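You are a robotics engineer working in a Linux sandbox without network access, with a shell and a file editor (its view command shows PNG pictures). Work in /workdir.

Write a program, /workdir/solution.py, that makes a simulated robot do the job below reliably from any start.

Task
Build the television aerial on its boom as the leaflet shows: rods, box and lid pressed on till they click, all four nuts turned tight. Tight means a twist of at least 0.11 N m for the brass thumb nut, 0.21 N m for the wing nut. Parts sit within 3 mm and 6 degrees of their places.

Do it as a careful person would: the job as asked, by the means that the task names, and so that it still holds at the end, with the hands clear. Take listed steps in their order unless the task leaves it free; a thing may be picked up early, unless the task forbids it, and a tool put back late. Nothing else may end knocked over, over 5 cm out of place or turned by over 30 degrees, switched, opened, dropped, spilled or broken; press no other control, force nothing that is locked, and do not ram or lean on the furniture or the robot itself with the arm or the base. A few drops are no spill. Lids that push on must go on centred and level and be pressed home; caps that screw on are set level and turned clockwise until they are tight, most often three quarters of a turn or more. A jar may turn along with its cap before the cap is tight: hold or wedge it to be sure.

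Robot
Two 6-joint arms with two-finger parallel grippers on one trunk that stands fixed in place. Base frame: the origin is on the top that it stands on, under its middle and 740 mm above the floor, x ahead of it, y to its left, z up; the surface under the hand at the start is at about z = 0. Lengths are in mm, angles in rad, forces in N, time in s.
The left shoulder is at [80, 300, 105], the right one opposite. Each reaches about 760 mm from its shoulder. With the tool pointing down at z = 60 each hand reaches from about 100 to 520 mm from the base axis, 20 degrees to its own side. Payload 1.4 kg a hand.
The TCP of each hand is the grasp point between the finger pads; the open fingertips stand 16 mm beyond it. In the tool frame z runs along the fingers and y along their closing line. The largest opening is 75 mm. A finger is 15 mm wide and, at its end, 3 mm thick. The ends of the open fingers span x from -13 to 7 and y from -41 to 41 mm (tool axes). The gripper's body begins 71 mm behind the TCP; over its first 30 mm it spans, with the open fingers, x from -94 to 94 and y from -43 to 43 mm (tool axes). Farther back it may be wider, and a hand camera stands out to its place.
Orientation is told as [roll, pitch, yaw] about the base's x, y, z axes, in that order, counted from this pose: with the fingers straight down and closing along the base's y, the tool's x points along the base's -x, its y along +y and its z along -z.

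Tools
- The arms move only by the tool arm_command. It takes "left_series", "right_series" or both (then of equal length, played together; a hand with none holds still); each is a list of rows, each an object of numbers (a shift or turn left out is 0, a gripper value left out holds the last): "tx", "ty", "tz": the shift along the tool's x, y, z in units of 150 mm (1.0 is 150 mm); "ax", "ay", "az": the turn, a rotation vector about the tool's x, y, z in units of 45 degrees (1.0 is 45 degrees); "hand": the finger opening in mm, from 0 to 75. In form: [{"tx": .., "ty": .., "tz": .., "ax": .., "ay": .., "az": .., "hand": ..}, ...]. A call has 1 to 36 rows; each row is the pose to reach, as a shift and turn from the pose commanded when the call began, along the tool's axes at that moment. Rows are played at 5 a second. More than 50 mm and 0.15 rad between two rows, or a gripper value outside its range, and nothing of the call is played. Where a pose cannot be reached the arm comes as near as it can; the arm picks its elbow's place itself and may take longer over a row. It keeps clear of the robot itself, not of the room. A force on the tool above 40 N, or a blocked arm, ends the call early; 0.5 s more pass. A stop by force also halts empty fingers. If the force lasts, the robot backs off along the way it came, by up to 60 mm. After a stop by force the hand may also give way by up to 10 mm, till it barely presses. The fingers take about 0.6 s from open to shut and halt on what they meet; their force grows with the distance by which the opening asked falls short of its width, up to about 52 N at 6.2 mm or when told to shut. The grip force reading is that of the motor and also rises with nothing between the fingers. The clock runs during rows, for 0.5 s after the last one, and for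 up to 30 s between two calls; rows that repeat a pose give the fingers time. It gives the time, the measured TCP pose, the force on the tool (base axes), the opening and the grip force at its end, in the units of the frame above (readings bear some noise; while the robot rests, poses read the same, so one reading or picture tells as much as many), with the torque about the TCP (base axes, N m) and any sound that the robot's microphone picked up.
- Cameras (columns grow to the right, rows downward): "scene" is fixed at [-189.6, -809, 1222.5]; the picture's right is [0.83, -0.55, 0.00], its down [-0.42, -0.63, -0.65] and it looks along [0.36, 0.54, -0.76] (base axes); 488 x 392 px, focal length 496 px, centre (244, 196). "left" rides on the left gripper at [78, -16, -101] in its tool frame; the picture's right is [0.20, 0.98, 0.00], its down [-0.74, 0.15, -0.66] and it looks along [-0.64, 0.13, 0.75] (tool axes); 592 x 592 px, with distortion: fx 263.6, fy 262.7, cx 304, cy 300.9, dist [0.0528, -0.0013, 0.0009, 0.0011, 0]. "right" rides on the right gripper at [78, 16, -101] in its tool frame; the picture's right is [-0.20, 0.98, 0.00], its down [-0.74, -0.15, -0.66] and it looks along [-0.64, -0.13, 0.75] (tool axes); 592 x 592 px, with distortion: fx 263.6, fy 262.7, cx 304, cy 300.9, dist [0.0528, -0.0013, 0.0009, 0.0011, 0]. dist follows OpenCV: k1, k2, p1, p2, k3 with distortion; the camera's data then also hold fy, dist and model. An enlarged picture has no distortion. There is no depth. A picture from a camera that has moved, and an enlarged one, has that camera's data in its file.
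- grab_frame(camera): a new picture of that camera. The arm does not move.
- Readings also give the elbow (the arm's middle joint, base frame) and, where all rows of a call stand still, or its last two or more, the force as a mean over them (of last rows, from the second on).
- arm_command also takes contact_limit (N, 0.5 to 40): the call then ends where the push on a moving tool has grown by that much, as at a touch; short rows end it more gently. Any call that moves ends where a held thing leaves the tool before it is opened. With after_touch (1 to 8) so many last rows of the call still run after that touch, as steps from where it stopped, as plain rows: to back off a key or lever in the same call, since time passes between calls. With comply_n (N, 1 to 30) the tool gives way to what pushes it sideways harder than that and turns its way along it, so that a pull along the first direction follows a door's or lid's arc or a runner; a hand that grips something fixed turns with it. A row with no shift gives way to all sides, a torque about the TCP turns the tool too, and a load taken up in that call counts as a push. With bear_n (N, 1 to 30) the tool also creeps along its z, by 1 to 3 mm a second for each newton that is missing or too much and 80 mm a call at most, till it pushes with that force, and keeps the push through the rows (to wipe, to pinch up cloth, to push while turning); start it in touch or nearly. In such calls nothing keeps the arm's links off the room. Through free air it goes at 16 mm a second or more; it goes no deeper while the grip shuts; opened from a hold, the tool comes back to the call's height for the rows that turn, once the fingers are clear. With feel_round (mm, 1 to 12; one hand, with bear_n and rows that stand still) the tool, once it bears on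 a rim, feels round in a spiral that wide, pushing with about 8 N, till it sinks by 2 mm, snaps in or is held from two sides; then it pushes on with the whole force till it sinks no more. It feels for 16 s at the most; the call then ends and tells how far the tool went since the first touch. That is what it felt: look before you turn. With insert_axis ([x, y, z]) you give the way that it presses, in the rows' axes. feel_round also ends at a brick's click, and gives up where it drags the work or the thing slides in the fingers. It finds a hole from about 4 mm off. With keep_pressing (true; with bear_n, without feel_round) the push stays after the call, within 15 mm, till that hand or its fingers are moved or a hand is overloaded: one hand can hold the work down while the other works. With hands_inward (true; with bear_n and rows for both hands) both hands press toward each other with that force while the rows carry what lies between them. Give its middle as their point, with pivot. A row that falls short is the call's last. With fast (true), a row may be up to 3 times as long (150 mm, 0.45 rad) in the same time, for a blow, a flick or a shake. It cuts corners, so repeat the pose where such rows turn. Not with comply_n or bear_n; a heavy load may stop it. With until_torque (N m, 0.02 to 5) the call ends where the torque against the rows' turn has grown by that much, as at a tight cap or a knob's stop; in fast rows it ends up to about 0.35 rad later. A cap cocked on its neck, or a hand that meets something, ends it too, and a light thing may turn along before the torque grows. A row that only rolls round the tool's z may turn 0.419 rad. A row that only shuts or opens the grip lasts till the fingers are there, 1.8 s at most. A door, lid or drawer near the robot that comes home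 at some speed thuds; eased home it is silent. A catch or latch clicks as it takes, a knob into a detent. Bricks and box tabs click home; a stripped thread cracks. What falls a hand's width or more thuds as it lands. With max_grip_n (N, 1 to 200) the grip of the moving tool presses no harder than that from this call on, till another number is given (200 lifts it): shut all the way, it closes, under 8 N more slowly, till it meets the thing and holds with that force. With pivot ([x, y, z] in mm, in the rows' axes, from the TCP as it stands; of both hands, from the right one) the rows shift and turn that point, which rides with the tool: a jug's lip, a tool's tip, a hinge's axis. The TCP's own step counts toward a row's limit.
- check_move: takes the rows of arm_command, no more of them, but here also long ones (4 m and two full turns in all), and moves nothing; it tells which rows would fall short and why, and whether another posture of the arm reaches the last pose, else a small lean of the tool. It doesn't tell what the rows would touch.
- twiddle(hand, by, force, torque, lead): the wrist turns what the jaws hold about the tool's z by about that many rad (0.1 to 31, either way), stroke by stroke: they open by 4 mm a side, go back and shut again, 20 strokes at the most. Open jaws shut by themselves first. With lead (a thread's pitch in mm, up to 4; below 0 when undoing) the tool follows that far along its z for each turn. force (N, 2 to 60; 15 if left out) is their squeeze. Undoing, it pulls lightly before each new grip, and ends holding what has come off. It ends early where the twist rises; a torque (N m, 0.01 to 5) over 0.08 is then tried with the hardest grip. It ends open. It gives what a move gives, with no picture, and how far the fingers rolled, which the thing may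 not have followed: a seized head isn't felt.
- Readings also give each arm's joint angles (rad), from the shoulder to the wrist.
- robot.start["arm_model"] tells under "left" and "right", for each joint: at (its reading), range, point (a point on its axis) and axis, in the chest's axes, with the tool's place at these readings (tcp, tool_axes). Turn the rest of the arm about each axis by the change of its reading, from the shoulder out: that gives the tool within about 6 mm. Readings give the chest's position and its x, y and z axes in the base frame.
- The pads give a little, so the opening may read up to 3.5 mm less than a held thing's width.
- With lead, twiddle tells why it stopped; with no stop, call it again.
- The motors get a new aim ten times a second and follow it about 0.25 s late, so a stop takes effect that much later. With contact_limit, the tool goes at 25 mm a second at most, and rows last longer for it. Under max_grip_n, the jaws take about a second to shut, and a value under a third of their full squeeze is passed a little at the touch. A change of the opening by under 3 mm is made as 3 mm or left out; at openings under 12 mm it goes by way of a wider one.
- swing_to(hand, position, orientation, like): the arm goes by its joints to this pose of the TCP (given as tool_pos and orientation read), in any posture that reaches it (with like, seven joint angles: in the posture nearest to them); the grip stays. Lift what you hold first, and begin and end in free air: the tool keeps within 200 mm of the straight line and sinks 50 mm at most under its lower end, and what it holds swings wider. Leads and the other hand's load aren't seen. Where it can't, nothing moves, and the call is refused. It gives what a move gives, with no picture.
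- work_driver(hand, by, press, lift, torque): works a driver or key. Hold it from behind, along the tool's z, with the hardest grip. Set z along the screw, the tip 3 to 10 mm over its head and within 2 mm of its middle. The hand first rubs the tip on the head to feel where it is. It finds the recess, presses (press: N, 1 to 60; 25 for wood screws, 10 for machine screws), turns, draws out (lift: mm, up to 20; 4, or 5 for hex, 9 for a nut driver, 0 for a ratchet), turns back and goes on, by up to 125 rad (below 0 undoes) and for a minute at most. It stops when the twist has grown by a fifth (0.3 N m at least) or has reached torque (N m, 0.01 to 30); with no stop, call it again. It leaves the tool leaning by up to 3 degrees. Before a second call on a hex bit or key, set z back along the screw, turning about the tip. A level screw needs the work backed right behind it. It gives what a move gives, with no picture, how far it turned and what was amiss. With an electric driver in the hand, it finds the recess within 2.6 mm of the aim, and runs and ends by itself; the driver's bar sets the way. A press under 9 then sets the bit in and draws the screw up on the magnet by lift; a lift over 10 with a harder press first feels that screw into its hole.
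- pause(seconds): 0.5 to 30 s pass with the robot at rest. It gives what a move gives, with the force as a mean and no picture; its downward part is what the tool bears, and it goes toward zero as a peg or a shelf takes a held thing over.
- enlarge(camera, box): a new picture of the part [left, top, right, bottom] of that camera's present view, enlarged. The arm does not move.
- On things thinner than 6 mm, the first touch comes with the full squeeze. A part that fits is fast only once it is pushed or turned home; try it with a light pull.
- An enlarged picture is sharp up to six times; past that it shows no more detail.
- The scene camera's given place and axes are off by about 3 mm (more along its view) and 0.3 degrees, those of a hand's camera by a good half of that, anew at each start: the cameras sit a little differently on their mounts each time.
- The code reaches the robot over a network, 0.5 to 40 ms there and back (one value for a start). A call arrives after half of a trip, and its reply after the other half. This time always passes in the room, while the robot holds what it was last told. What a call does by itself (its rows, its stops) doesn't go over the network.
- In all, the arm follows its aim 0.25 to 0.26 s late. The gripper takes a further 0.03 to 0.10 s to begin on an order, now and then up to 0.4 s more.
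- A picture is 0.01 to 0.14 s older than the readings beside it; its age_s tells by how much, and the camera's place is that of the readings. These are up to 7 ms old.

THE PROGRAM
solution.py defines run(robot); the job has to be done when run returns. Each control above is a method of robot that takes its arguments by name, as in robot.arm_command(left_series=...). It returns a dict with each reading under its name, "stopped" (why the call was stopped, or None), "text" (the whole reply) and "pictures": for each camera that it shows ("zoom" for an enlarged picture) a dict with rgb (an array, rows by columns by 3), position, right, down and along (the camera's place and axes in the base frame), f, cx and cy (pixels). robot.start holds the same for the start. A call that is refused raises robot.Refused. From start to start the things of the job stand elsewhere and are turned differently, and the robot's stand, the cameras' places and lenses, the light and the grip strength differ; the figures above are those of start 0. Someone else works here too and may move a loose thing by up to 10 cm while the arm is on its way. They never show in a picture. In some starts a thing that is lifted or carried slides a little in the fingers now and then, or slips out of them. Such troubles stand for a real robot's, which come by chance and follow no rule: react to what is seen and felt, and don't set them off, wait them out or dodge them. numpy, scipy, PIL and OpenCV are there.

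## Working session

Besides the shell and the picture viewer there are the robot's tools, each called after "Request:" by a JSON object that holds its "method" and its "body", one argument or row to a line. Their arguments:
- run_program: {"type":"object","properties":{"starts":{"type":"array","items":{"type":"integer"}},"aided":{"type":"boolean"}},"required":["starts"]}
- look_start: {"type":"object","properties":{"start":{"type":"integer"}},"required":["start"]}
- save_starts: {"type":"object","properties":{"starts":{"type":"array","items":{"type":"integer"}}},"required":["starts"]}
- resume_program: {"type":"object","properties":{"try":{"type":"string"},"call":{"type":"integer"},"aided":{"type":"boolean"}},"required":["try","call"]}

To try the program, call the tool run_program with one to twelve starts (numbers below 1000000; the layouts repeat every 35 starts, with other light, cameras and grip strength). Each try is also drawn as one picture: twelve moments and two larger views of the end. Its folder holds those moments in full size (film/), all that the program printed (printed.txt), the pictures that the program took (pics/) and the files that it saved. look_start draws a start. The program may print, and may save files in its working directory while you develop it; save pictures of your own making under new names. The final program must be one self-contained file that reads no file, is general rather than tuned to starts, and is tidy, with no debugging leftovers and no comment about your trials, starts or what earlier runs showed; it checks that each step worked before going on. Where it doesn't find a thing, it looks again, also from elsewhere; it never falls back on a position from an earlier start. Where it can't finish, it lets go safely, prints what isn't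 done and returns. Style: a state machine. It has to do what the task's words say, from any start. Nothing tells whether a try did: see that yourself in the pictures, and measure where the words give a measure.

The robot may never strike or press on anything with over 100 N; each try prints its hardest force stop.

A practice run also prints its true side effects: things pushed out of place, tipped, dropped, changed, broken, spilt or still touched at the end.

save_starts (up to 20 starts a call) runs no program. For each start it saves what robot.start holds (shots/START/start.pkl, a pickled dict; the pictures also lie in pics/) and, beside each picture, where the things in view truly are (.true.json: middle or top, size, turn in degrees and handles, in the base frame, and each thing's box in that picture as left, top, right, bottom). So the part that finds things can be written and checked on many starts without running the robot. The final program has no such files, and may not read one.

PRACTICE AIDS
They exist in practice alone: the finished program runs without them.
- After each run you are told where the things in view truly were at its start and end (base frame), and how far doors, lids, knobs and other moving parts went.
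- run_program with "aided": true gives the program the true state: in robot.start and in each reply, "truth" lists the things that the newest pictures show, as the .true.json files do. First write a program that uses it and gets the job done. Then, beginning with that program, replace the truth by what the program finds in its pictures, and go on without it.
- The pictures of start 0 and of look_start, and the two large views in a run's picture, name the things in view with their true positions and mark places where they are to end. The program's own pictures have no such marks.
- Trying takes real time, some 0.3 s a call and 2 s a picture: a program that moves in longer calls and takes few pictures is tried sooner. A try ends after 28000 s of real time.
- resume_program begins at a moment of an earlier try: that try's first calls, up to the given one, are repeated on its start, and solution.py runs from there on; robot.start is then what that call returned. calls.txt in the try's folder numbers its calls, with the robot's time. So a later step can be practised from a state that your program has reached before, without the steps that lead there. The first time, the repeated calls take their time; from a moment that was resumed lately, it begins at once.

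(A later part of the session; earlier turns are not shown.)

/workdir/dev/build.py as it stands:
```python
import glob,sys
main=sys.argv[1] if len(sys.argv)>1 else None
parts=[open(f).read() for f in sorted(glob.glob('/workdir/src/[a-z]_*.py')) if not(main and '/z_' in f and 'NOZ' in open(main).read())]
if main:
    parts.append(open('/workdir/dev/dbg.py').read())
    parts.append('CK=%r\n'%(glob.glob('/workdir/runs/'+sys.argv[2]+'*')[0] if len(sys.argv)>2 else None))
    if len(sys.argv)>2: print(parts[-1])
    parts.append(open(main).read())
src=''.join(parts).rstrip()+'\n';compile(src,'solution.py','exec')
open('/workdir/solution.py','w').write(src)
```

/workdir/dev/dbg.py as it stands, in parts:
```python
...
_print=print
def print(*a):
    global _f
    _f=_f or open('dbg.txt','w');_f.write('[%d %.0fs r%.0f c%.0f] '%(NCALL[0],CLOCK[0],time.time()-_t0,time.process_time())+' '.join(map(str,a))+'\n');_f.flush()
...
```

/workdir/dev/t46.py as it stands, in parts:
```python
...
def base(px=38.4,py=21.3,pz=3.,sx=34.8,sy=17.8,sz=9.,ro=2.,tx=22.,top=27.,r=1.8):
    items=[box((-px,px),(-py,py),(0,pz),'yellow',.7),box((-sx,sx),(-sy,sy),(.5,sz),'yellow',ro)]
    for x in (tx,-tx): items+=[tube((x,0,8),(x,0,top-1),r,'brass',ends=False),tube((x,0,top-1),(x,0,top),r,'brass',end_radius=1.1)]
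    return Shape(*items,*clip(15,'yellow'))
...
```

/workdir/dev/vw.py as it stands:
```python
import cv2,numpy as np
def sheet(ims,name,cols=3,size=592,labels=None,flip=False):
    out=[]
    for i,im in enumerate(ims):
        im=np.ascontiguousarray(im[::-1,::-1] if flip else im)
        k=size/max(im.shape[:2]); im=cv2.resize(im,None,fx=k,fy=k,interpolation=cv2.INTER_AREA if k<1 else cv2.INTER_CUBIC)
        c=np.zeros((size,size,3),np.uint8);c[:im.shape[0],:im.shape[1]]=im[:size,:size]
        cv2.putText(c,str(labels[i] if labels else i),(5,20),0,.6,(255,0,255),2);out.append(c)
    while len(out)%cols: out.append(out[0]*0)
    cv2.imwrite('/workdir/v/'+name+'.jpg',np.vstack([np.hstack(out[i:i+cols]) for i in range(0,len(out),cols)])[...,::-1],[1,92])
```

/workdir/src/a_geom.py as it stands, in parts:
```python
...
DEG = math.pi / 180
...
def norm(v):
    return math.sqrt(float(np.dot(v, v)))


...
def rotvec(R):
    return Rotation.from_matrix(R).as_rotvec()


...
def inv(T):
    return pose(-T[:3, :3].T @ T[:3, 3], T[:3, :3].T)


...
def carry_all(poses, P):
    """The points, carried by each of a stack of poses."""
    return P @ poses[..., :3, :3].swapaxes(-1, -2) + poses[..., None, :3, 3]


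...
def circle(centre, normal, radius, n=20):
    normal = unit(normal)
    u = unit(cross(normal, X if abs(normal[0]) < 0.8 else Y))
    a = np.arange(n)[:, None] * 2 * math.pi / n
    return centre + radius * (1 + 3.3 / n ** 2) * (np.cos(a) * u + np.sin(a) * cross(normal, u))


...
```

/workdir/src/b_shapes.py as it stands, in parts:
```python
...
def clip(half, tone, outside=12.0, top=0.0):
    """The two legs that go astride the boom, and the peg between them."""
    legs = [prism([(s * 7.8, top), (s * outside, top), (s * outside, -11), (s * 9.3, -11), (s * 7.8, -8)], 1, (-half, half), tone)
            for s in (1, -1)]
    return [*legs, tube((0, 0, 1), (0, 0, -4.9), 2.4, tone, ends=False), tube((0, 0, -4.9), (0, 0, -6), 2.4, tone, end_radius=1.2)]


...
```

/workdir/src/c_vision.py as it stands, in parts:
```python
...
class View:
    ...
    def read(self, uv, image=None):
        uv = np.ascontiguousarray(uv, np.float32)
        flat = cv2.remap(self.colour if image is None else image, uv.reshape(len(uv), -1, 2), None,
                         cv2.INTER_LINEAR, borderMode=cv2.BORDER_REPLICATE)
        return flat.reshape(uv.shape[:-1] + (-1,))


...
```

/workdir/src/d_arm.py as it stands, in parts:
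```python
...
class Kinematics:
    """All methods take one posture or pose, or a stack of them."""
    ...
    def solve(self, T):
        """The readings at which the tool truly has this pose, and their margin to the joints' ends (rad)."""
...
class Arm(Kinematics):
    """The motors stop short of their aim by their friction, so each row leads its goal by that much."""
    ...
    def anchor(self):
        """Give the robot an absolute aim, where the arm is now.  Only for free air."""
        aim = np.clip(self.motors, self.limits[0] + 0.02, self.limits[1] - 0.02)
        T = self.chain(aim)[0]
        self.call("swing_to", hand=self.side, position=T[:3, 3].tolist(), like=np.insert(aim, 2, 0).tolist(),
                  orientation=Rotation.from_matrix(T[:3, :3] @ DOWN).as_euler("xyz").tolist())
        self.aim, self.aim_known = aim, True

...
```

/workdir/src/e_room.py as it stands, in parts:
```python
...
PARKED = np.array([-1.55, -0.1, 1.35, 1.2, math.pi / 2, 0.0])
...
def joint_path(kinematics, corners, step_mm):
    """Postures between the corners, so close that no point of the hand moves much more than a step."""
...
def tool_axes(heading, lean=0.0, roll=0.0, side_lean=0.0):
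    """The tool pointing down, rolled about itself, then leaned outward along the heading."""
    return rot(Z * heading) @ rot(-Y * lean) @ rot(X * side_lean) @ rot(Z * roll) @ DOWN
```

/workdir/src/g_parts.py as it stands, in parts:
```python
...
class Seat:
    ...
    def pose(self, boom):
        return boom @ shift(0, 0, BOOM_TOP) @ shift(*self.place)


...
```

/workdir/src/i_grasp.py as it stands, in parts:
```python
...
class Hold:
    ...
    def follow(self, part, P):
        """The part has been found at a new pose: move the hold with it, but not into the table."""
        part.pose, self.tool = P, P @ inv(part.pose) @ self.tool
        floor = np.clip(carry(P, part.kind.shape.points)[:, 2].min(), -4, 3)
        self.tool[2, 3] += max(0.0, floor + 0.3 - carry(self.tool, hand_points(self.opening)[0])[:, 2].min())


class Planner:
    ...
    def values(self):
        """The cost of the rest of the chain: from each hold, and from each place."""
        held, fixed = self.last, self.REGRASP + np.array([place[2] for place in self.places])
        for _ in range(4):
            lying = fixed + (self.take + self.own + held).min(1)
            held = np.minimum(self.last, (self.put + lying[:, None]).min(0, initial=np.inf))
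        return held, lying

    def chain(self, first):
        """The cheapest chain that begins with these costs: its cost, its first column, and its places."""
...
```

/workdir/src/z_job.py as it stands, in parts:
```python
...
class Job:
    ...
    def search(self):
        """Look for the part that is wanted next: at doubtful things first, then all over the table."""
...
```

View /workdir/start0/pics/000_scene.png

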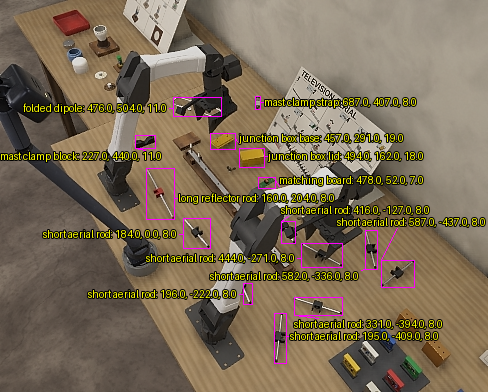

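```bash
cd /workdir && cat > dev/mbody.py <<'EOF'
# NOZ
def run(robot):
    arms=[Arm(robot,'left'),Arm(robot,'right')]
    for arm in arms:
        arm.anchor();arm.follow(joint_path(arm,[arm.q,np.r_[arm.q[0],PARKED[1:]],PARKED],36),free=True)
    rng=np.random.default_rng(int(abs(robot.start['left_tool_pos'][0]*1e3+robot.start['right_tool_pos'][1]*77)))
    out=[];t0=time.time()
    for arm in arms:
        arm.errors=np.zeros(13)
        arm.follow(joint_path(arm,[arm.q,np.r_[0,PARKED[1:]]],36),free=True);arm.anchor()
        now=arm.chain(arm.aim)[0];n=0
        while n<260:
            h=rng.uniform(-1.7,1.7);lean=rng.uniform(-0.9,0.9);roll=rng.uniform(-1.9,1.9);side=rng.uniform(-.9,.9)*(rng.random()<.7);z=rng.choice([25,50,90,150,220])+rng.uniform(-10,10)
            R=tool_axes(h,lean,roll,side);d=np.array([math.cos(h),math.sin(h),0])
            T=np.array([pose(arm.base+d*r+z*Z,R) for r in np.arange(400,40,-10)])
            q,m=arm.solve(T);ok=np.cumprod(m>0.01)>0
            if ok.sum()<6: continue
            T,q=T[ok],q[ok];n+=1
            rows=[]
            for M in inv(now)@T:
                rows.append(dict(zip(("tx","ty","tz","ax","ay","az"),np.r_[M[:3,3]/150,rotvec(M[:3,:3])/(45*DEG)].tolist())))
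            try: r=robot.check_move(**{arm.side+'_series':rows})['text']
            except robot.Refused as e: r='REFUSED '+str(e)
            out.append((arm.side,(h,lean,roll,side,z),q,r))
            if n<4: print(np.round([h,lean,roll,side,z],2),len(q),r[:700])
        arm.follow(joint_path(arm,[arm.q,PARKED],36),free=True)
        pickle.dump(out,open('body.pkl','wb'))
    _print(len(out),time.time()-t0)
EOF
python dev/build.py dev/mbody.py
```

```text
(no output)
```

Request:
{"method": "run_program", "body": {
  "starts": [0,1,2,3],
  "aided": true
}}

```text
start 0: the program ran to its end; ended at 36 s after 530 calls; force stops 0; side effects: none; picture: runs/036_start0/film.png
truly, at the start (base frame, mm): folded dipole middle [476.0, 504.0, 11.0], turned -149.0 degrees; matching board middle [478.0, 52.0, 7.0], turned -87.0 degrees; mast clamp block middle [227.0, 440.0, 11.0], turned 176.0 degrees; mast clamp strap middle [687.0, 407.0, 8.0], turned 54.0 degrees; short aerial rod middle [195.0, -409.0, 8.0], turned 138.0 degrees; short aerial rod middle [196.0, -222.0, 8.0], turned -12.0 degrees; short aerial rod middle [444.0, -271.0, 8.0], turned 22.0 degrees; short aerial rod middle [582.0, -336.0, 8.0], turned 149.0 degrees; short aerial rod middle [331.0, -394.0, 8.0], turned 36.0 degrees; short aerial rod middle [587.0, -437.0, 8.0], turned -104.0 degrees; short aerial rod middle [184.0, 0.0, 8.0], turned -176.0 degrees; short aerial rod middle [416.0, -127.0, 8.0], turned -11.0 degrees; long reflector rod middle [160.0, 204.0, 8.0], turned -6.0 degrees; junction box base middle [457.0, 291.0, 19.0], turned -83.0 degrees; brass thumb nut middle [484.0, -77.0, 9.0], turned 167.0 degrees; junction box lid middle [494.0, 162.0, 18.0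], turned 69.0 degrees
truly, at the end (base frame, mm): folded dipole middle [476.0, 504.0, 11.0], turned -149.0 degrees; matching board middle [478.0, 52.0, 7.0], turned -87.0 degrees; mast clamp block middle [227.0, 440.0, 11.0], turned 176.0 degrees; mast clamp strap middle [687.0, 407.0, 8.0], turned 54.0 degrees; short aerial rod middle [444.0, -271.0, 8.0], turned 22.0 degrees; short aerial rod middle [582.0, -336.0, 8.0], turned 149.0 degrees; short aerial rod middle [331.0, -394.0, 8.0], turned 36.0 degrees; short aerial rod middle [587.0, -437.0, 8.0], turned -104.0 degrees; short aerial rod middle [184.0, 0.0, 8.0], turned -176.0 degrees; short aerial rod middle [416.0, -127.0, 8.0], turned -11.0 degrees; long reflector rod middle [160.0, 204.0, 8.0], turned -6.0 degrees; junction box base middle [457.0, 291.0, 19.0], turned -83.0 degrees; brass thumb nut middle [258.0, -124.0, 9.0], turned -39.0 degrees; junction box lid middle [494.0, 162.0, 18.0], turned 69.0 degrees; wing nut middle [412.0, 167.0, 5.0], turned 132.0 degrees; wing nut middle [487.0, -127.0, 5.0], turned -158.0 degrees
520 60.426475286483765

start 1: the program ran to its end; ended at 46 s after 530 calls; force stops 0; side effects: none; picture: runs/036_start1/film.png
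truly, at the start (base frame, mm): folded dipole middle [355.0, 268.0, 20.0], turned -90.0 degrees; matching board middle [397.0, 129.0, 7.0], turned 171.0 degrees; mast clamp block middle [693.0, 220.0, 11.0], turned 133.0 degrees; mast clamp strap middle [562.0, 336.0, 8.0], turned -155.0 degrees; short aerial rod middle [224.0, -335.0, 8.0], turned -160.0 degrees; short aerial rod middle [391.0, -170.0, 8.0], turned -2.0 degrees; short aerial rod middle [621.0, -460.0, 8.0], turned -56.0 degrees; short aerial rod middle [397.0, -395.0, 8.0], turned -155.0 degrees; short aerial rod middle [492.0, -436.0, 8.0], turned 1.0 degrees; short aerial rod middle [469.0, -157.0, 8.0], turned 171.0 degrees; short aerial rod middle [535.0, -163.0, 8.0], turned 4.0 degrees; long reflector rod middle [294.0, 397.0, 8.0], turned 83.0 degrees; junction box base middle [494.0, 96.0, 19.0], turned 4.0 degrees; junction box lid middle [435.0, -41.0, 18.0], turned -68.0 degrees; wing nut middle [595.0, -346.0, 5.0], turned -151.0 degrees; aerial boom middle [330.0, -80.0, 46.0], turned -90.0 degrees
truly, at the end (base frame, mm): folded dipole middle [355.0, 268.0, 20.0], turned -90.0 degrees; matching board middle [397.0, 129.0, 7.0], turned 171.0 degrees; mast clamp block middle [693.0, 220.0, 11.0], turned 133.0 degrees; mast clamp strap middle [562.0, 336.0, 8.0], turned -155.0 degrees; short aerial rod middle [153.0, -482.0, 8.0], turned 157.0 degrees; short aerial rod middle [224.0, -335.0, 8.0], turned -160.0 degrees; short aerial rod middle [391.0, -170.0, 8.0], turned -2.0 degrees; short aerial rod middle [621.0, -460.0, 8.0], turned -56.0 degrees; short aerial rod middle [397.0, -395.0, 8.0], turned -155.0 degrees; short aerial rod middle [492.0, -436.0, 8.0], turned 1.0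 degrees; short aerial rod middle [469.0, -157.0, 8.0], turned 171.0 degrees; short aerial rod middle [535.0, -163.0, 8.0], turned 4.0 degrees; long reflector rod middle [294.0, 397.0, 8.0], turned 83.0 degrees; junction box base middle [494.0, 96.0, 19.0], turned 4.0 degrees; junction box lid middle [435.0, -41.0, 18.0], turned -68.0 degrees; yellow plug-in module middle [287.0, -672.0, 32.0], turned -90.0 degrees
520 62.19452953338623

start 2: the program ran to its end; ended at 43 s after 530 calls; force stops 0; side effects: none; picture: runs/036_start2/film.png
truly, at the start (base frame, mm): folded dipole middle [275.0, 389.0, 15.0], turned -88.0 degrees; matching board middle [634.0, 408.0, 7.0], turned 172.0 degrees; mast clamp block middle [466.0, 570.0, 11.0], turned -88.0 degrees; mast clamp strap middle [389.0, 568.0, 8.0], turned 78.0 degrees; short aerial rod middle [220.0, -365.0, 8.0], turned -98.0 degrees; short aerial rod middle [161.0, -62.0, 8.0], turned 12.0 degrees; short aerial rod middle [362.0, -275.0, 8.0], turned -86.0 degrees; short aerial rod middle [424.0, -383.0, 8.0], turned -19.0 degrees; short aerial rod middle [462.0, -49.0, 8.0], turned 51.0 degrees; short aerial rod middle [696.0, -170.0, 8.0], turned -86.0 degrees; short aerial rod middle [242.0, 59.0, 8.0], turned 156.0 degrees; short aerial rod middle [449.0, -198.0, 8.0], turned -69.0 degrees; long reflector rod middle [321.0, 477.0, 14.0], turned -78.0 degrees; junction box base middle [547.0, 526.0, 19.0], turned 18.0 degrees; junction box lid middle [529.0, 386.0, 18.0], turned -150.0 degrees; blue plug-in module middle [407.0, -522.0, 32.0], turned -90.0 degrees
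truly, at the end (base frame, mm): folded dipole middle [275.0, 389.0, 15.0], turned -88.0 degrees; matching board middle [634.0, 408.0, 7.0], turned 172.0 degrees; mast clamp block middle [466.0, 570.0, 11.0], turned -88.0 degrees; mast clamp strap middle [389.0, 568.0, 8.0], turned 78.0 degrees; short aerial rod middle [220.0, -365.0, 8.0], turned -98.0 degrees; short aerial rod middle [362.0, -275.0, 8.0], turned -86.0 degrees; short aerial rod middle [424.0, -383.0, 8.0], turned -19.0 degrees; short aerial rod middle [462.0, -49.0, 8.0], turned 51.0 degrees; short aerial rod middle [696.0, -170.0, 8.0], turned -86.0 degrees; short aerial rod middle [449.0, -198.0, 8.0], turned -69.0 degrees; long reflector rod middle [321.0, 477.0, 14.0], turned -78.0 degrees; junction box base middle [547.0, 526.0, 19.0], turned 18.0 degrees; junction box lid middle [529.0, 386.0, 18.0], turned -150.0 degrees; tuner module middle [287.0, -608.0, 31.0], turned -90.0 degrees; yellow plug-in module middle [287.0, -522.0, 32.0], turned -90.0 degrees; red plug-in module middle [347.0, -608.0, 32.0], turned -90.0 degrees
520 63.60522413253784

start 3: the program ran to its end; ended at 32 s after 530 calls; force stops 0; side effects: none; picture: runs/036_start3/film.png
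truly, at the start (base frame, mm): folded dipole middle [485.0, 736.0, 11.0], turned -108.0 degrees; matching board middle [464.0, 370.0, 7.0], turned -105.0 degrees; mast clamp block middle [630.0, 640.0, 11.0], turned -5.0 degrees; mast clamp strap middle [246.0, 491.0, 8.0], turned 68.0 degrees; short aerial rod middle [421.0, 155.0, 8.0], turned 6.0 degrees; short aerial rod middle [109.0, -40.0, 8.0], turned -28.0 degrees; short aerial rod middle [154.0, 89.0, 8.0], turned 115.0 degrees; short aerial rod middle [377.0, -94.0, 8.0], turned 70.0 degrees; short aerial rod middle [580.0, -109.0, 8.0], turned -38.0 degrees; short aerial rod middle [369.0, -6.0, 8.0], turned -80.0 degrees; short aerial rod middle [242.0, 231.0, 8.0], turned -177.0 degrees; short aerial rod middle [511.0, 32.0, 14.0], turned -31.0 degrees; long reflector rod middle [168.0, 669.0, 8.0], turned -25.0 degrees; junction box base middle [421.0, 549.0, 19.0], turned 23.0 degrees; brass thumb nut middle [200.0, 293.0, 9.0], turned -43.0 degrees; junction box lid middle [200.0, 374.0, 18.0], turned 91.0 degrees
truly, at the end (base frame, mm): folded dipole middle [485.0, 736.0, 11.0], turned -108.0 degrees; matching board middle [464.0, 370.0, 7.0], turned -105.0 degrees; mast clamp block middle [630.0, 640.0, 11.0], turned -5.0 degrees; mast clamp strap middle [246.0, 491.0, 8.0], turned 68.0 degrees; short aerial rod middle [421.0, 155.0, 8.0], turned 6.0 degrees; short aerial rod middle [109.0, -40.0, 8.0], turned -28.0 degrees; short aerial rod middle [154.0, 89.0, 8.0], turned 115.0 degrees; short aerial rod middle [377.0, -94.0, 8.0], turned 70.0 degrees; short aerial rod middle [580.0, -109.0, 8.0], turned -38.0 degrees; short aerial rod middle [369.0, -6.0, 8.0], turned -80.0 degrees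; short aerial rod middle [242.0, 231.0, 8.0], turned -177.0 degrees; short aerial rod middle [511.0, 32.0, 14.0], turned -31.0 degrees; long reflector rod middle [168.0, 669.0, 8.0], turned -25.0 degrees; junction box base middle [421.0, 549.0, 19.0], turned 23.0 degrees; brass thumb nut middle [200.0, 293.0, 9.0], turned -43.0 degrees; junction box lid middle [200.0, 374.0, 18.0], turned 91.0 degrees
520 61.06017065048218
```

```bash
cd /workdir && cut -c1-600 runs/036_start0/dbg.txt | head -12; python - <<'EOF'
import pickle,collections,re
C=collections.Counter()
for s in range(4):
    for side,p,q,r in pickle.load(open(f'/workdir/runs/036_start{s}/body.pkl','rb')):
        C[re.sub(r'[\d.]+','N',r)[:110]]+=1
for k,v in C.most_common(12): print(v,repr(k))
EOF
```

```text
[0 0s r7 c1] [-1.07  0.4   0.41 -0.3  26.01] 31 left hand would fall short: row 23, 24, 25, 26, 27, 28, 29, 30, 31 (row 23: the arm would meet the robot's body; short by 10.0 mm and 0.0 rad; no clear posture reaches the last pose from here)
[0 0s r7 c1] [ 0.32  0.16  1.53 -0.1  18.54] 31 left hand would fall short: row 28, 29, 30, 31 (row 28: the arm would meet the robot's body; short by 5.0 mm and 0.0 rad; no clear posture reaches the last pose from here)
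[0 0s r7 c1] [-0.09  0.13 -0.85  0.31 51.62] 36 left hand would fall short: row 26, 27, 28, 29, 30, 31, 32, 33, 34, 35, 36 (row 26: the arm would meet the robot's body; short by 5.0 mm and 0.0 rad; no clear posture reaches the last pose from here)
[0 0s r39 c2] [ -1.29   0.61   1.53  -0.   149.4 ] 19 every row is in reach
[0 0s r39 c2] [  0.83   0.26   1.48  -0.   157.22] 28 every row is in reach
[0 0s r39 c2] [-0.27 -0.07 -1.44 -0.1  91.14] 34 right hand would fall short: row 30, 31, 32, 33, 34 (row 30: the arm would meet the robot's body; short by 5.0 mm and 0.0 rad; no clear posture reaches the last pose from here)
1065 'every row is in reach'
47 "left hand would fall short: row N (row N: the arm would meet the robot's body; short by N mm and N rad; no cle"
46 "left hand would fall short: row N, N, N, N, N, N, N (row N: the arm would meet the robot's body; short by N mm"
46 "right hand would fall short: row N, N, N, N, N (row N: the arm would meet the robot's body; short by N mm and "
46 "right hand would fall short: row N, N, N, N, N, N, N (row N: the arm would meet the robot's body; short by N m"
41 "left hand would fall short: row N, N, N, N, N (row N: the arm would meet the robot's body; short by N mm and N"
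39 "left hand would fall short: row N, N, N, N, N, N (row N: the arm would meet the robot's body; short by N mm an"
39 "right hand would fall short: row N, N, N, N, N, N (row N: the arm would meet the robot's body; short by N mm a"
37 "right hand would fall short: row N, N, N, N (row N: the arm would meet the robot's body; short by N mm and N r"
35 'right hand would fall short: row N, N, N, N, N, N, N, N, N, N, N, N, N, N, N, N, N, N, N, N, N, N, N, N, N, N,'
34 "left hand would fall short: row N, N, N, N, N, N, N, N, N (row N: the arm would meet the robot's body; short b"
34 "left hand would fall short: row N, N, N, N, N, N, N, N (row N: the arm would meet the robot's body; short by N"
```

```bash
cd /workdir && sed -n '/^def fingers/,$p' src/b_shapes.py | head -60; grep -n "CAMERA\|^TIP" src/*.py | head; cat > dev/t60.py <<'EOF'
exec(open('/workdir/dev/env.py').read())
import re
def data(run='036'):
    out=[]
    for d in sorted(glob.glob('/workdir/runs/%s_*'%run)):
        s=int(d.split('start')[-1]);st=pickle.load(open(f'/workdir/shots/{s}/start.pkl','rb'))
        K={side:Kinematics(st['arm_model'][side],st['chest position']) for side in('left','right')}
        for k in K.values(): k.errors=np.zeros(13)
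        for side,p,q,r in pickle.load(open(d+'/body.pkl','rb')):
            m=re.search(r"\(row (\d+): ([^;]*); short by ([\d.]+)",r)
            out.append((K[side],p,q,int(m[1])-1 if m else len(q),m[2] if m else r,float(m[3]) if m else 0))
    return out
if __name__=='__main__':
    D=data();import collections;print(collections.Counter((d[4][:40],d[3]==0) for d in D))
    print(D[0][0].limits,D[0][0].base,D[-1][0].base)
    rows=[]
    for K,p,q,n,why,short in D:
        if 'body' in why and n>0:
            qq=q[n]+(q[n-1]-q[n])*min(short,10)/10;T,pl,ax=K.chain(qq)
            rows.append(np.r_[K.mirror,p,np.hypot(*(T[:2,3]-K.base[:2])),qq])
    rows=np.array(rows);print(len(rows));print(rows[np.argsort(rows[:,6])][::len(rows)//45])
EOF
export OMP_NUM_THREADS=1; python dev/t60.py
```

```text
def fingers(opening):
    """The two fingers, with only the edges that stand out against what lies behind them."""
    shape = Shape(*finger_pieces(opening))
    za, zb = shape.edges[:, 2], shape.edges[:, 5]
    keep = (np.abs(za - zb) > 0.01) | (za > 0)
    shape.edges, shape.tones = shape.edges[keep], shape.tones[keep]
    return shape


@functools.lru_cache(200)
def gripper(opening):
    """All of the hand that its camera can see."""
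    half = opening / 2 + 26
    return Shape(*finger_pieces(opening), box((-95, 8), (-half, half), (-74, -63), "black"),
                 box((-90, 8), (-46, 46), (-92, -72), "black"), tube((-44, 0, -90), (-44, 0, -200), 31, "black"),
                 *[box((-68, 7), (s * (opening / 2 + 3), s * half), (-64, -50), "black") for s in (1, -1)])


@functools.lru_cache(200)
def hand_points(opening):
    """Points on the fingers, and on the rest of the hand with its camera and wrist."""
    rest = Shape(*gripper(opening).pieces[4:], tube((-44, 0, -125), (78, 0, -104), 8, "black"),
                 box((63, 93), (-31, 31), (-116, -86), "black"), box((-120, -10), (-35, 35), (-200, -135), "black"))
    return fingers(opening).skin(4), rest.skin(14)


# ---------------------------------------------------------------------------
# The boom and the parts.  The boom's frame lies on the table under its middle, with y toward the
# clamp studs; each part's frame has the same axes once the part is in its place.
# ---------------------------------------------------------------------------

BOOM_TOP, STUD_TOP = 31.0, 75.0
STUDS = (262.0, 210.0)
REFLECTOR_HOLE, BOX_HOLE = 170.0, 91.0
ROD_HOLES = tuple(39.0 - 43.0 * k for k in range(8))
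TERMINALS = (22.0, -22.0)
GLEAM = 1.5                                  # radius of the part of a bright tube that stands out against the wood


def boom_items(slender=0.5):
    """The boom in its cradle; the long edges, which tell nothing along the boom, count for less."""
    items = [weighted(slender, box((-7.5, 7.5), (-278.2, 278.2), (16, BOOM_TOP), "metal")),
             weighted(0.6 * slender, box((-23.6, 23.6), (-288.7, 288.7), (0, 7.4), "wood"))]
    for s in (1, -1):
        items.append(box((-14.6, 14.6), (s * 278.2, s * 288), (6, 25.5), "wood"))
        items += [box((s * 7.8, s * 19.8), (y - 6, y + 6), (6, 27.8), "wood") for y in (236, -25.4, -240.2)]
    for y in STUDS:
        items += [tube((0, y, 30), (0, y, 74), 2.7, "metal", ends=False),
                  tube((0, y, 74), (0, y, STUD_TOP), 2.7, "metal", end_radius=1.7)]
    return items + [hole((0, y, BOOM_TOP), Z, 2.2, 4) for y in (REFLECTOR_HOLE, BOX_HOLE, *ROD_HOLES)]


def clip(half, tone, outside=12.0, top=0.0):
    """The two legs that go astride the boom, and the peg between them."""
    legs = [prism([(s * 7.8, top), (s * outside, top), (s * outside, -11), (s * 9.3, -11), (s * 7.8, -8)], 1, (-half, half), tone)
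            for s in (1, -1)]
    return [*legs, tube((0, 0, 1), (0, 0, -4.9), 2.4, tone, ends=False), tube((0, 0, -4.9), (0, 0, -6), 2.4, tone, end_radius=1.2)]


def rod_shape(half, tone):
src/b_shapes.py:5:TIP = 15.0                                   # the fingertips, along the tool's z
src/b_shapes.py:6:CAMERA = {"left": pose((77.8, -16.1, -101.4), rot(np.array([-34.36, -27.96, 74.72]) * DEG)),
src/d_arm.py:131:        self.mount = CAMERA[side]
src/f_calib.py:70:    view.pose = CAMERA[arm.side]
src/f_calib.py:74:        arm.mount = inv(found.pose) @ CAMERA[arm.side]
Counter({('every row is in reach', False): 1065, ("the arm would meet the robot's body", False): 927, ("the arm would meet the robot's body", True): 63, ('joint 4 at its end (1 is at the shoulder', True): 16, ('joint 6 at its end (1 is at the shoulder', True): 6, ('joint 4, 6 at its end (1 is at the shoul', True): 3})
[[-2.58 -1.54  0.03 -1.54  0.03 -2.06]
 [ 3.02  2.06  3.05  1.54  3.11  2.06]] [ 60.1 300.    0. ] [  59.9 -300.1    0. ]
927
[[  1.     0.16  -0.02   0.12   0.39  91.42  64.97   0.32  -0.52   2.39   1.47   1.9    0.62]
 [ -1.    -0.1   -0.14   0.62   0.46  25.93  93.99  -0.42  -0.25   2.51   1.17   1.18  -0.96]
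 [  1.    -1.4   -0.08   0.26   0.14  34.81 100.     1.48  -0.37   2.51   1.1    1.7    0.34]
 [  1.     0.26   0.14   0.78  -0.    20.75 108.99  -0.53  -0.63   2.66   0.97   1.53   0.53]
 [  1.     0.8   -0.16  -0.9    0.34  50.72 110.    -0.3   -0.16   2.41   1.21   1.79  -0.39]
 [  1.    -1.14   0.    -0.21  -0.    92.2  114.99   1.2   -0.45   2.3    1.29   1.57  -0.15]
 [  1.    -1.3    0.02  -0.19   0.14  92.6  117.99   1.5   -0.43   2.29   1.29   1.71   0.01]
 [  1.    -0.27  -0.01  -1.39   0.54  51.51 120.     1.03  -0.11   2.46   1.2    1.95  -0.56]
 [ -1.     1.23   0.     1.69   0.41  86.8  120.     1.    -0.6    2.38   1.45   1.17  -1.94]
 [  1.    -0.28   0.14   1.74  -0.06  97.49 123.96  -0.23  -0.7    2.41   1.34   1.45   1.23]
 [ -1.    -0.36   0.14  -0.86  -0.55  20.84 124.97   0.06  -0.4    2.58   1.08   2.12   1.35]
 [  1.    -1.35   0.09   0.77   0.    34.08 126.98   1.14  -0.49   2.55   1.     1.55   0.56]
 [  1.    -0.05   0.01  -1.22   0.    52.47 128.99   0.33  -0.47   2.47   1.13   1.57  -0.94]
 [ -1.     0.89   0.07   0.6    0.15  46.11 130.     0.89  -0.47   2.48   1.06   1.42  -0.6 ]
 [  1.    -0.16   0.04  -0.78   0.    20.08 130.     0.36  -0.39   2.56   0.94   1.58  -0.58]
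 [ -1.    -0.47   0.14  -1.78   0.    80.54 134.97  -0.87  -0.7    2.47   1.24   1.52   1.39]
 [  1.     1.16   0.44   1.75  -0.46  96.82 136.95  -2.15  -0.45   2.5    1.29   0.97   0.59]
 [  1.     1.28   0.33   0.46   0.83  45.53 137.98  -0.59  -0.14   2.45   1.26   2.36   1.47]
 [ -1.     1.39   0.4    0.08   0.71  18.88 140.     0.71  -0.17   2.56   1.     0.81  -1.01]
 [ -1.     0.87   0.26  -1.06  -0.39  54.49 140.     1.1   -0.67   2.54   1.1    2.01   1.31]
 [ -1.     1.04   0.2    1.03   0.22  54.15 143.98   1.05  -0.63   2.52   1.04   1.36  -1.02]
 [  1.     1.34   0.01   0.82  -0.    43.53 145.99  -1.52  -0.33   2.42   1.04   1.57   0.64]
 [ -1.     1.19  -0.2   -1.59   0.    17.46 150.     0.95  -0.17   2.44   1.07   1.62   1.36]
 [  1.     1.34   0.39   0.46   0.06  32.12 153.98  -1.41  -0.71   2.66   0.79   1.6    0.39]
 [  1.    -0.09   0.13  -0.85   0.31  51.62 154.98   0.55  -0.27   2.42   1.03   1.91  -0.36]
 [  1.    -0.66   0.75  -0.18  -0.75  96.81 156.95  -0.15  -0.37   2.43   1.37   0.59  -1.46]
 [ -1.     0.15   0.48   1.02  -0.3   93.07 158.98   0.81  -0.59   2.47   1.06   2.1   -0.34]
 [ -1.    -1.61  -0.08  -1.38  -0.07  29.19 160.    -1.78  -0.26   2.43   1.03   1.65   1.21]
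 [ -1.    -1.08  -0.16  -1.78   0.74  29.85 163.99  -1.78   0.25   2.33   1.18   1.12   0.99]
 [ -1.     0.51   0.78  -1.08   0.44  58.19 167.95  -0.36  -0.49   2.69   0.81   0.71   0.08]
 [ -1.    -0.21   0.26   0.61  -0.    42.55 170.    -0.06  -0.47   2.51   0.85   1.61  -0.46]
 [ -1.     0.82   0.56  -1.03   0.86  51.06 173.98   0.03   0.15   2.39   1.08   0.68  -0.25]
 [ -1.    -1.48   0.41  -0.52   0.87  59.69 177.99  -2.15   0.11   2.3    1.17   0.71  -0.55]
 [  1.     1.57   0.5   -1.75   0.35  47.93 180.    -0.82  -0.45   2.67   0.81   2.17  -0.94]
 [ -1.    -0.81   0.55   0.85  -0.27  83.02 183.96  -0.28  -0.59   2.51   0.87   2.08  -0.33]
 [  1.     0.77   0.81  -1.68   0.87  31.21 186.98   0.11   0.35   2.48   0.9    2.59  -0.08]
 [ -1.     1.29   0.69   0.73   0.68  15.73 190.     0.7   -0.39   2.72   0.72   0.65  -1.53]
 [ -1.     0.11   0.49   0.08  -0.    91.71 194.98   0.13  -0.61   2.41   0.85   1.58  -0.06]
 [  1.    -1.03   0.51  -0.35  -0.    84.07 198.99   1.13  -0.62   2.45   0.8    1.62  -0.26]
 [  1.     0.84   0.56  -0.55   0.    52.42 203.98  -0.68  -0.64   2.61   0.62   1.65  -0.42]
 [ -1.     1.22   0.51   0.42  -0.    54.87 210.     1.32  -0.56   2.55   0.64   1.62  -0.32]
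 [ -1.     0.93   0.37   1.69  -0.74  42.01 226.99   1.58   0.18   2.35   0.89   2.34  -0.78]
 [ -1.    -1.57   0.83   0.28   0.3   32.42 250.    -1.8   -0.55   2.78   0.14   1.11  -0.45]
 [  1.    -1.45  -0.21   1.26  -0.    18.18 305.03   1.33   0.46   1.73   1.17   1.6    1.15]
 [  1.    -1.57   0.86   0.01  -0.7   57.53 340.     1.19   0.07   2.29   0.23   0.63  -0.41]
 [  1.    -1.35   0.02   0.87   0.57  34.12 370.     1.5    0.57   1.49   1.17   2.14   1.06]
 [  1.    -1.54   0.77  -0.38  -0.    49.1  390.     1.59   0.04   2.27   0.07   1.61  -0.34]]
```

```bash
cd /workdir && cat > dev/t61.py <<'EOF'
exec(open('/workdir/dev/t60.py').read().split("if __name__")[0])
D=data();K0=D[0][0]
OK=[];B=[];BAD=[]
for K,p,q,n,why,short in D:
    if n==0: continue
    sg=K.signs*K0.signs
    def m(q):
        a=(q-[0,0,0,0,math.pi/2,0])*sg+[0,0,0,0,math.pi/2,0];return a
    OK+=list(m(q[max(0,n-3):n]))+list(m(q[:n:4]))
    if 'body' in why:
        qq=q[n]+(q[n-1]-q[n])*min(short,10)/10
        if np.hypot(*(K.chain(qq)[0][:2,3]-K.base[:2]))<275: B.append(m(qq))
OK,B=np.array(OK),np.array(B);print(len(OK),len(B))
def seg(P,a,b):
    d=(b-a)[:,None];t=np.clip(np.sum((P-a[:,None])*d,-1)/np.sum(d*d,-1),0,1);return np.linalg.norm(P-a[:,None]-t[...,None]*d,axis=-1)
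pts=np.array(list(itertools.product((-130,-110,-90,-70,-44,-20,0,40,78),(-40,-20,0,20,40),(15,0,-30,-60,-80,-100,-130,-166,-200))),float)
def feats(q):
    T,pl,ax=K0.chain(q);P=carry_all(T,pts)
    P=np.concatenate([P,pl[:,3:5]],1)
    base=np.tile(K0.base,(len(q),1))
    return np.concatenate([seg(P,base-[0,0,50],base+[0,0,60]),seg(P,base-[0,0,50],base+[0,0,105]),seg(P,pl[:,1],pl[:,2])],1)
thr=feats(OK).min(0);F=feats(B)-thr
left=np.ones(len(B),bool);names=[(b,p) for b in('col60','col105','upper') for p in list(pts)+['j4','j5']]
for k in range(10):
    cov=((F[left]<5).sum(0)+.5*(F[left]<10).sum(0));j=np.argmax(cov);left&=F[:,j]>=8;print(names[j],thr[j].round(),left.sum())
print(B[left][:10])
EOF
python dev/t61.py
```

```text
18086 852
('upper', array([-20., -40., -60.])) 70.0 808
('upper', array([-20.,  40., -60.])) 69.0 774
('upper', array([  0.,  40., -30.])) 59.0 754
('upper', array([  78.,    0., -100.])) 36.0 733
('upper', array([  0.,  40., -80.])) 55.0 719
('upper', array([  0., -40., -30.])) 55.0 704
('col105', array([  78.,    0., -130.])) 52.0 698
('col60', array([-20.,  20., -30.])) 99.0 692
('col60', array([ 78., -40., -60.])) 32.0 688
('upper', array([-20., -40., -60.])) 70.0 688
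[[ 0.7  -0.36  2.56  0.67  1.15  0.03]
 [-0.82 -0.56  2.68  0.93  1.4   1.02]
 [ 0.55 -0.27  2.42  1.03  1.91 -0.36]
 [ 0.79 -0.46  2.34  1.06  1.57 -0.02]
 [-1.72 -0.48  2.54  0.93  1.19 -1.23]
 [-1.24 -0.06  2.52  1.26  0.87 -2.02]
 [-0.85 -0.52  2.31  1.15  1.58 -0.06]
 [-1.22 -0.49  2.64  0.72  1.79 -0.75]
 [-1.62 -0.25  2.47  1.2   1.26  1.16]
 [-0.6   0.22  2.46  0.94  0.48 -0.35]]
```

```bash
cd /workdir && cat > dev/t62.py <<'EOF'
exec(open('/workdir/dev/t61.py').read().split("def seg")[0])
ims=[]
for (i,j,xr,yr) in((2,3,(1.8,3.05),(-.4,1.6)),(2,1,(1.8,3.05),(-1.0,.8))):
    im=np.full((520,520,3),255,np.uint8)
    for Q,c in((OK,(0,160,0)),(B,(255,0,0))):
        for q in Q: cv2.circle(im,(int((q[i]-xr[0])/(xr[1]-xr[0])*520),int(520-(q[j]-yr[0])/(yr[1]-yr[0])*520)),1,c,-1)
    ims.append(im)
cv2.imwrite('v/a.png',np.hstack(ims)[...,::-1])
EOF
python dev/t62.py
```

```text
18086 852
```

View /workdir/v/a.png

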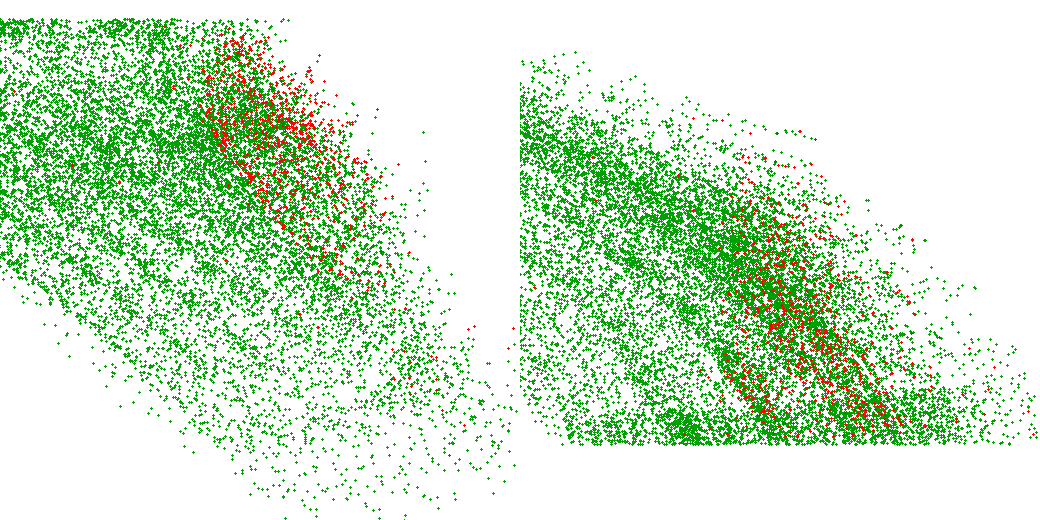

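```bash
cd /workdir && cat > dev/t63.py <<'EOF'
exec(open('/workdir/dev/t61.py').read().split("def seg")[0])
from scipy.optimize import least_squares
OK=OK[(OK[:,2]>2.15)&(OK[:,3]>.2)];OK=OK[::2];print(len(OK))
def seg(P,a,b):
    d=(b-a)[:,None];t=np.clip(np.sum((P-a[:,None])*d,-1)/np.sum(d*d,-1),0,1);return np.linalg.norm(P-a[:,None]-t[...,None]*d,axis=-1)
def pre(q):
    q=q.copy();T,pl,ax=K0.chain(q);return T,pl,np.tile(K0.base,(len(q),1))
PB,PO=pre(B),pre(OK)
def clear(x,S):
    T,pl,base=S;top=x[0];A=x[2:].reshape(-1,5);P=carry_all(T,np.r_[A[:,:3],A[:,:3]*(1,-1,1)])
    return np.minimum((seg(P,base-[0,0,50],base+[0,0,top])-np.tile(A[:,3],2)).min(1),(seg(P,pl[:,1],pl[:,2])-np.tile(A[:,4],2)).min(1))
rng=np.random.default_rng(0);best=None
for k in range(10):
    n=2+k%2
    x0=np.r_[100,0,np.c_[rng.uniform((-100,5,-120),(0,40,-20),(n,3)),np.full((n,2),60)].ravel()]
    r=least_squares(lambda x:np.r_[clear(x,PB),np.minimum(clear(x,PO),0)],x0,loss='soft_l1',f_scale=3,max_nfev=40)
    print(round(r.cost),r.x.round(),np.percentile(clear(r.x,PB),[5,25,50,75,95,99]),np.percentile(clear(r.x,PO),[.1,1,5]))
EOF
python dev/t63.py
```

```text
18086 852
4517
48392 [ 100.    0.    4.   -0. -116.   60.  116.  -96.   36.  -28.   61.   63.] [-20.61  -4.01  10.45  23.03  35.21  60.72] [-38.3  -22.61  -6.94]
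34799 [ 100.   -0.  -14.   39.  -65.   60.   79.   42.   -0. -134.   60.   92.  -11.    7.  -46.   60.   64.] [-17.22  -3.12   5.34  17.43  32.37  56.13] [-35.8  -18.19  -3.54]
44376 [ 100.    0.  -61.   46.  -64.   61.   83.    8.    0. -122.   60.  114.] [-19.56  -3.93   9.42  20.98  29.94  59.98] [-38.07 -21.97  -6.52]
50214 [100.  -0. -88.  29. -55.  60.  60. -38.  19. -20.  60.  61.   7.  -0. -98.  61. 112.] [-22.13  -4.34  10.35  23.82  39.56  66.07] [-41.25 -23.04  -6.7 ]
48862 [ 100.   -0.  -26.   20. -109.   60.   66.    4.   -0. -110.   60.  115.] [-21.54  -3.55  10.47  23.12  37.7   62.66] [-39.11 -21.87  -6.64]
47986 [ 100.   -0.  -43.   40.  -30.   62.   67.  -64.   26.  -88.   60.   61.    5.    0. -107.   60.  114.] [-21.82  -4.15   9.29  23.19  36.83  63.54] [-39.98 -22.06  -6.98]
50314 [100.  -0.   3.   0. -99.  60. 114. -91.  35. -41.  60.  61.] [-21.74  -4.22   9.89  24.93  37.96  66.28] [-40.37 -22.61  -6.74]
48275 [ 100.    0.  -74.   39. -113.   60.   64.  -66.   11.  -74.   60.   61.    5.    0. -117.   60.  116.] [-20.6   -3.74  10.7   22.71  34.45  60.18] [-39.18 -22.5   -7.08]
51588 [ 100.   -0.  -54.   15. -113.   60.   67.    4.   -0.  -92.   61.  112.] [-21.87  -4.13   9.54  25.96  40.35  69.82] [-41.93 -23.18  -6.39]
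50543 [ 100.   -0.  -80.   38.  -84.   60.   60.  -89.   27.  -27.   60.   60.   -6.   -0. -104.   61.  119.] [-20.81  -4.93   9.42  26.4   36.98  65.11] [-38.58 -21.42  -6.22]
```

```bash
cd /workdir && cat > dev/t64.py <<'EOF'
exec(open('/workdir/dev/t60.py').read().split("if __name__")[0])
D=data();rows=[]
for K,p,q,n,why,short in D:
    h,lean,roll,side,z=p
    if n>0 and side==0 and z<62 and -.15<lean<.5 and h*K.mirror>-.9:
        rows.append((K.mirror,h,lean,roll,z,410-10*n,'body' in why,*q[n-1][1:4],short))
rows=np.array(rows,float)
print(rows[np.argsort(rows[:,3])])
EOF
python dev/t64.py
```

```text
[[-1.   -0.8   0.25 ...  2.64  0.93  4.  ]
 [ 1.    0.01  0.   ...  2.55  1.12  9.  ]
 [ 1.    1.43  0.48 ...  2.83  0.57  0.  ]
 ...
 [ 1.    0.13  0.4  ...  2.67  0.81  0.  ]
 [ 1.   -0.12  0.4  ...  2.7   0.77  0.  ]
 [ 1.   -0.3   0.23 ...  2.72  0.94  0.  ]]
```

```bash
cd /workdir && sed -i 's/^print(rows.*/np.set_printoptions(threshold=99999);print(rows[np.argsort(rows[:,3])][::3])/' dev/t64.py && python dev/t64.py
```

```text
[[ -1.    -0.8    0.25  -1.87  40.69 170.     1.    -0.66   2.64   0.93   4.  ]
 [ -1.    -0.48   0.45  -1.81  45.   200.     0.    -0.71   2.71   0.72   0.  ]
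 [ -1.     0.67   0.42  -1.73  24.56 190.     0.    -0.69   2.77   0.67   0.  ]
 [ -1.     0.32  -0.02  -1.67  43.76 130.     1.    -0.51   2.52   1.15  11.  ]
 [ -1.     0.68   0.33  -1.63  33.27 170.     0.    -0.69   2.7    0.83   0.  ]
 [ -1.    -0.59   0.01  -1.59  55.01 130.     1.    -0.54   2.5    1.18  12.  ]
 [  1.     0.71   0.16  -1.42  20.83 130.     1.    -0.64   2.68   0.96  11.  ]
 [  1.    -0.49   0.29  -1.36  31.73 150.     0.    -0.69   2.67   0.89   0.  ]
 [ -1.     0.57   0.23  -1.25  23.83 140.     1.    -0.65   2.68   0.9    8.  ]
 [  1.    -0.81   0.44  -1.23  42.81 180.     0.    -0.7    2.67   0.75   0.  ]
 [ -1.    -0.83   0.29  -1.2   23.52 160.     1.    -0.6    2.67   0.8    6.  ]
 [  1.     0.94   0.43  -1.12  29.7  170.     0.    -0.71   2.72   0.73   0.  ]
 [  1.     0.59   0.35  -1.07  56.12 150.     0.    -0.74   2.59   0.95   0.  ]
 [ -1.    -1.34   0.47  -1.01  27.22 190.     1.    -0.63   2.71   0.61   4.  ]
 [  1.    -0.28   0.1   -0.92  24.96 130.     1.    -0.5    2.59   0.95   5.  ]
 [ -1.    -1.14   0.3   -0.84  18.96 170.     1.    -0.51   2.64   0.72   7.  ]
 [  1.     1.41   0.34  -0.71  31.36 180.     1.    -0.51   2.59   0.73   4.  ]
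 [  1.     0.3    0.17  -0.65  31.25 160.     1.    -0.41   2.51   0.87   9.  ]
 [  1.    -0.41   0.06  -0.55  46.03 160.     1.    -0.3    2.39   0.99   5.  ]
 [  1.    -0.05   0.49  -0.49  43.37 210.     1.    -0.53   2.58   0.6    5.  ]
 [ -1.    -0.74   0.43  -0.41  42.72 170.     1.    -0.66   2.61   0.76   6.  ]
 [ -1.    -1.65  -0.11  -0.35  47.06 110.     1.    -0.32   2.43   1.14  12.  ]
 [  1.    -0.65  -0.09  -0.3   23.73 160.     1.    -0.09   2.35   0.98   4.  ]
 [  1.     0.61   0.1   -0.21  15.64 180.     1.    -0.19   2.43   0.8    9.  ]
 [  1.     0.94   0.04  -0.12  46.62 170.     1.    -0.22   2.33   0.99   5.  ]
 [ -1.    -0.03  -0.06  -0.02  52.41 140.     1.    -0.24   2.34   1.1   12.  ]
 [  1.     1.23   0.34   0.12  24.7  200.     1.    -0.37   2.53   0.65   4.  ]
 [ -1.    -0.85   0.24   0.26  53.23 180.     1.    -0.4    2.42   0.88  12.  ]
 [  1.    -0.45   0.17   0.3   22.17 160.     1.    -0.38   2.53   0.82   4.  ]
 [  1.     1.33  -0.08   0.38  41.72 130.     1.    -0.26   2.4    1.08   7.  ]
 [ -1.    -1.16   0.43   0.48  45.51 200.     1.    -0.51   2.54   0.69  11.  ]
 [ -1.    -0.62  -0.12   0.54  58.31 120.     1.    -0.29   2.36   1.19  12.  ]
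 [ -1.    -0.21   0.26   0.61  42.55 170.     1.    -0.47   2.51   0.85  10.  ]
 [  1.    -0.61  -0.12   0.69  52.92  90.     1.    -0.43   2.47   1.22   9.  ]
 [  1.     0.48   0.01   0.75  40.53 100.     1.    -0.53   2.55   1.12  10.  ]
 [  1.     0.26   0.14   0.78  20.75 110.     1.    -0.62   2.66   0.97   9.  ]
 [  1.     1.34   0.01   0.82  43.53 150.     1.    -0.31   2.41   1.03   6.  ]
 [  1.     1.12   0.35   0.89  21.42 180.     1.    -0.53   2.65   0.68   4.  ]
 [ -1.     0.1    0.18   0.98  49.82 130.     1.    -0.62   2.55   1.04  10.  ]
 [  1.     1.42   0.2    1.09  46.54 160.     1.    -0.51   2.52   0.95   9.  ]
 [ -1.     0.83   0.48   1.15  29.02 180.     0.    -0.71   2.74   0.66   0.  ]
 [ -1.    -0.5    0.45   1.27  25.3  180.     0.    -0.7    2.75   0.66   0.  ]
 [ -1.     0.52   0.36   1.33  16.   160.     0.    -0.7    2.76   0.75   0.  ]
 [  1.    -0.36   0.16   1.38  23.8  140.     1.    -0.59   2.65   0.93   8.  ]
 [ -1.    -1.32  -0.08   1.55  34.25 160.     1.    -0.28   2.43   1.06   4.  ]
 [  1.     0.29   0.21   1.58  28.39 140.     0.    -0.69   2.68   0.96   0.  ]
 [ -1.    -1.33   0.39   1.66  34.58 190.     1.    -0.66   2.7    0.73   4.  ]
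 [ -1.    -0.03   0.31   1.74  57.22 170.     0.    -0.71   2.6    0.96   0.  ]
 [ -1.     0.61   0.28   1.79  53.49 160.     0.    -0.73   2.62   1.     0.  ]
 [  1.    -0.12   0.4    1.81  41.52 190.     0.    -0.71   2.7    0.77   0.  ]]
```

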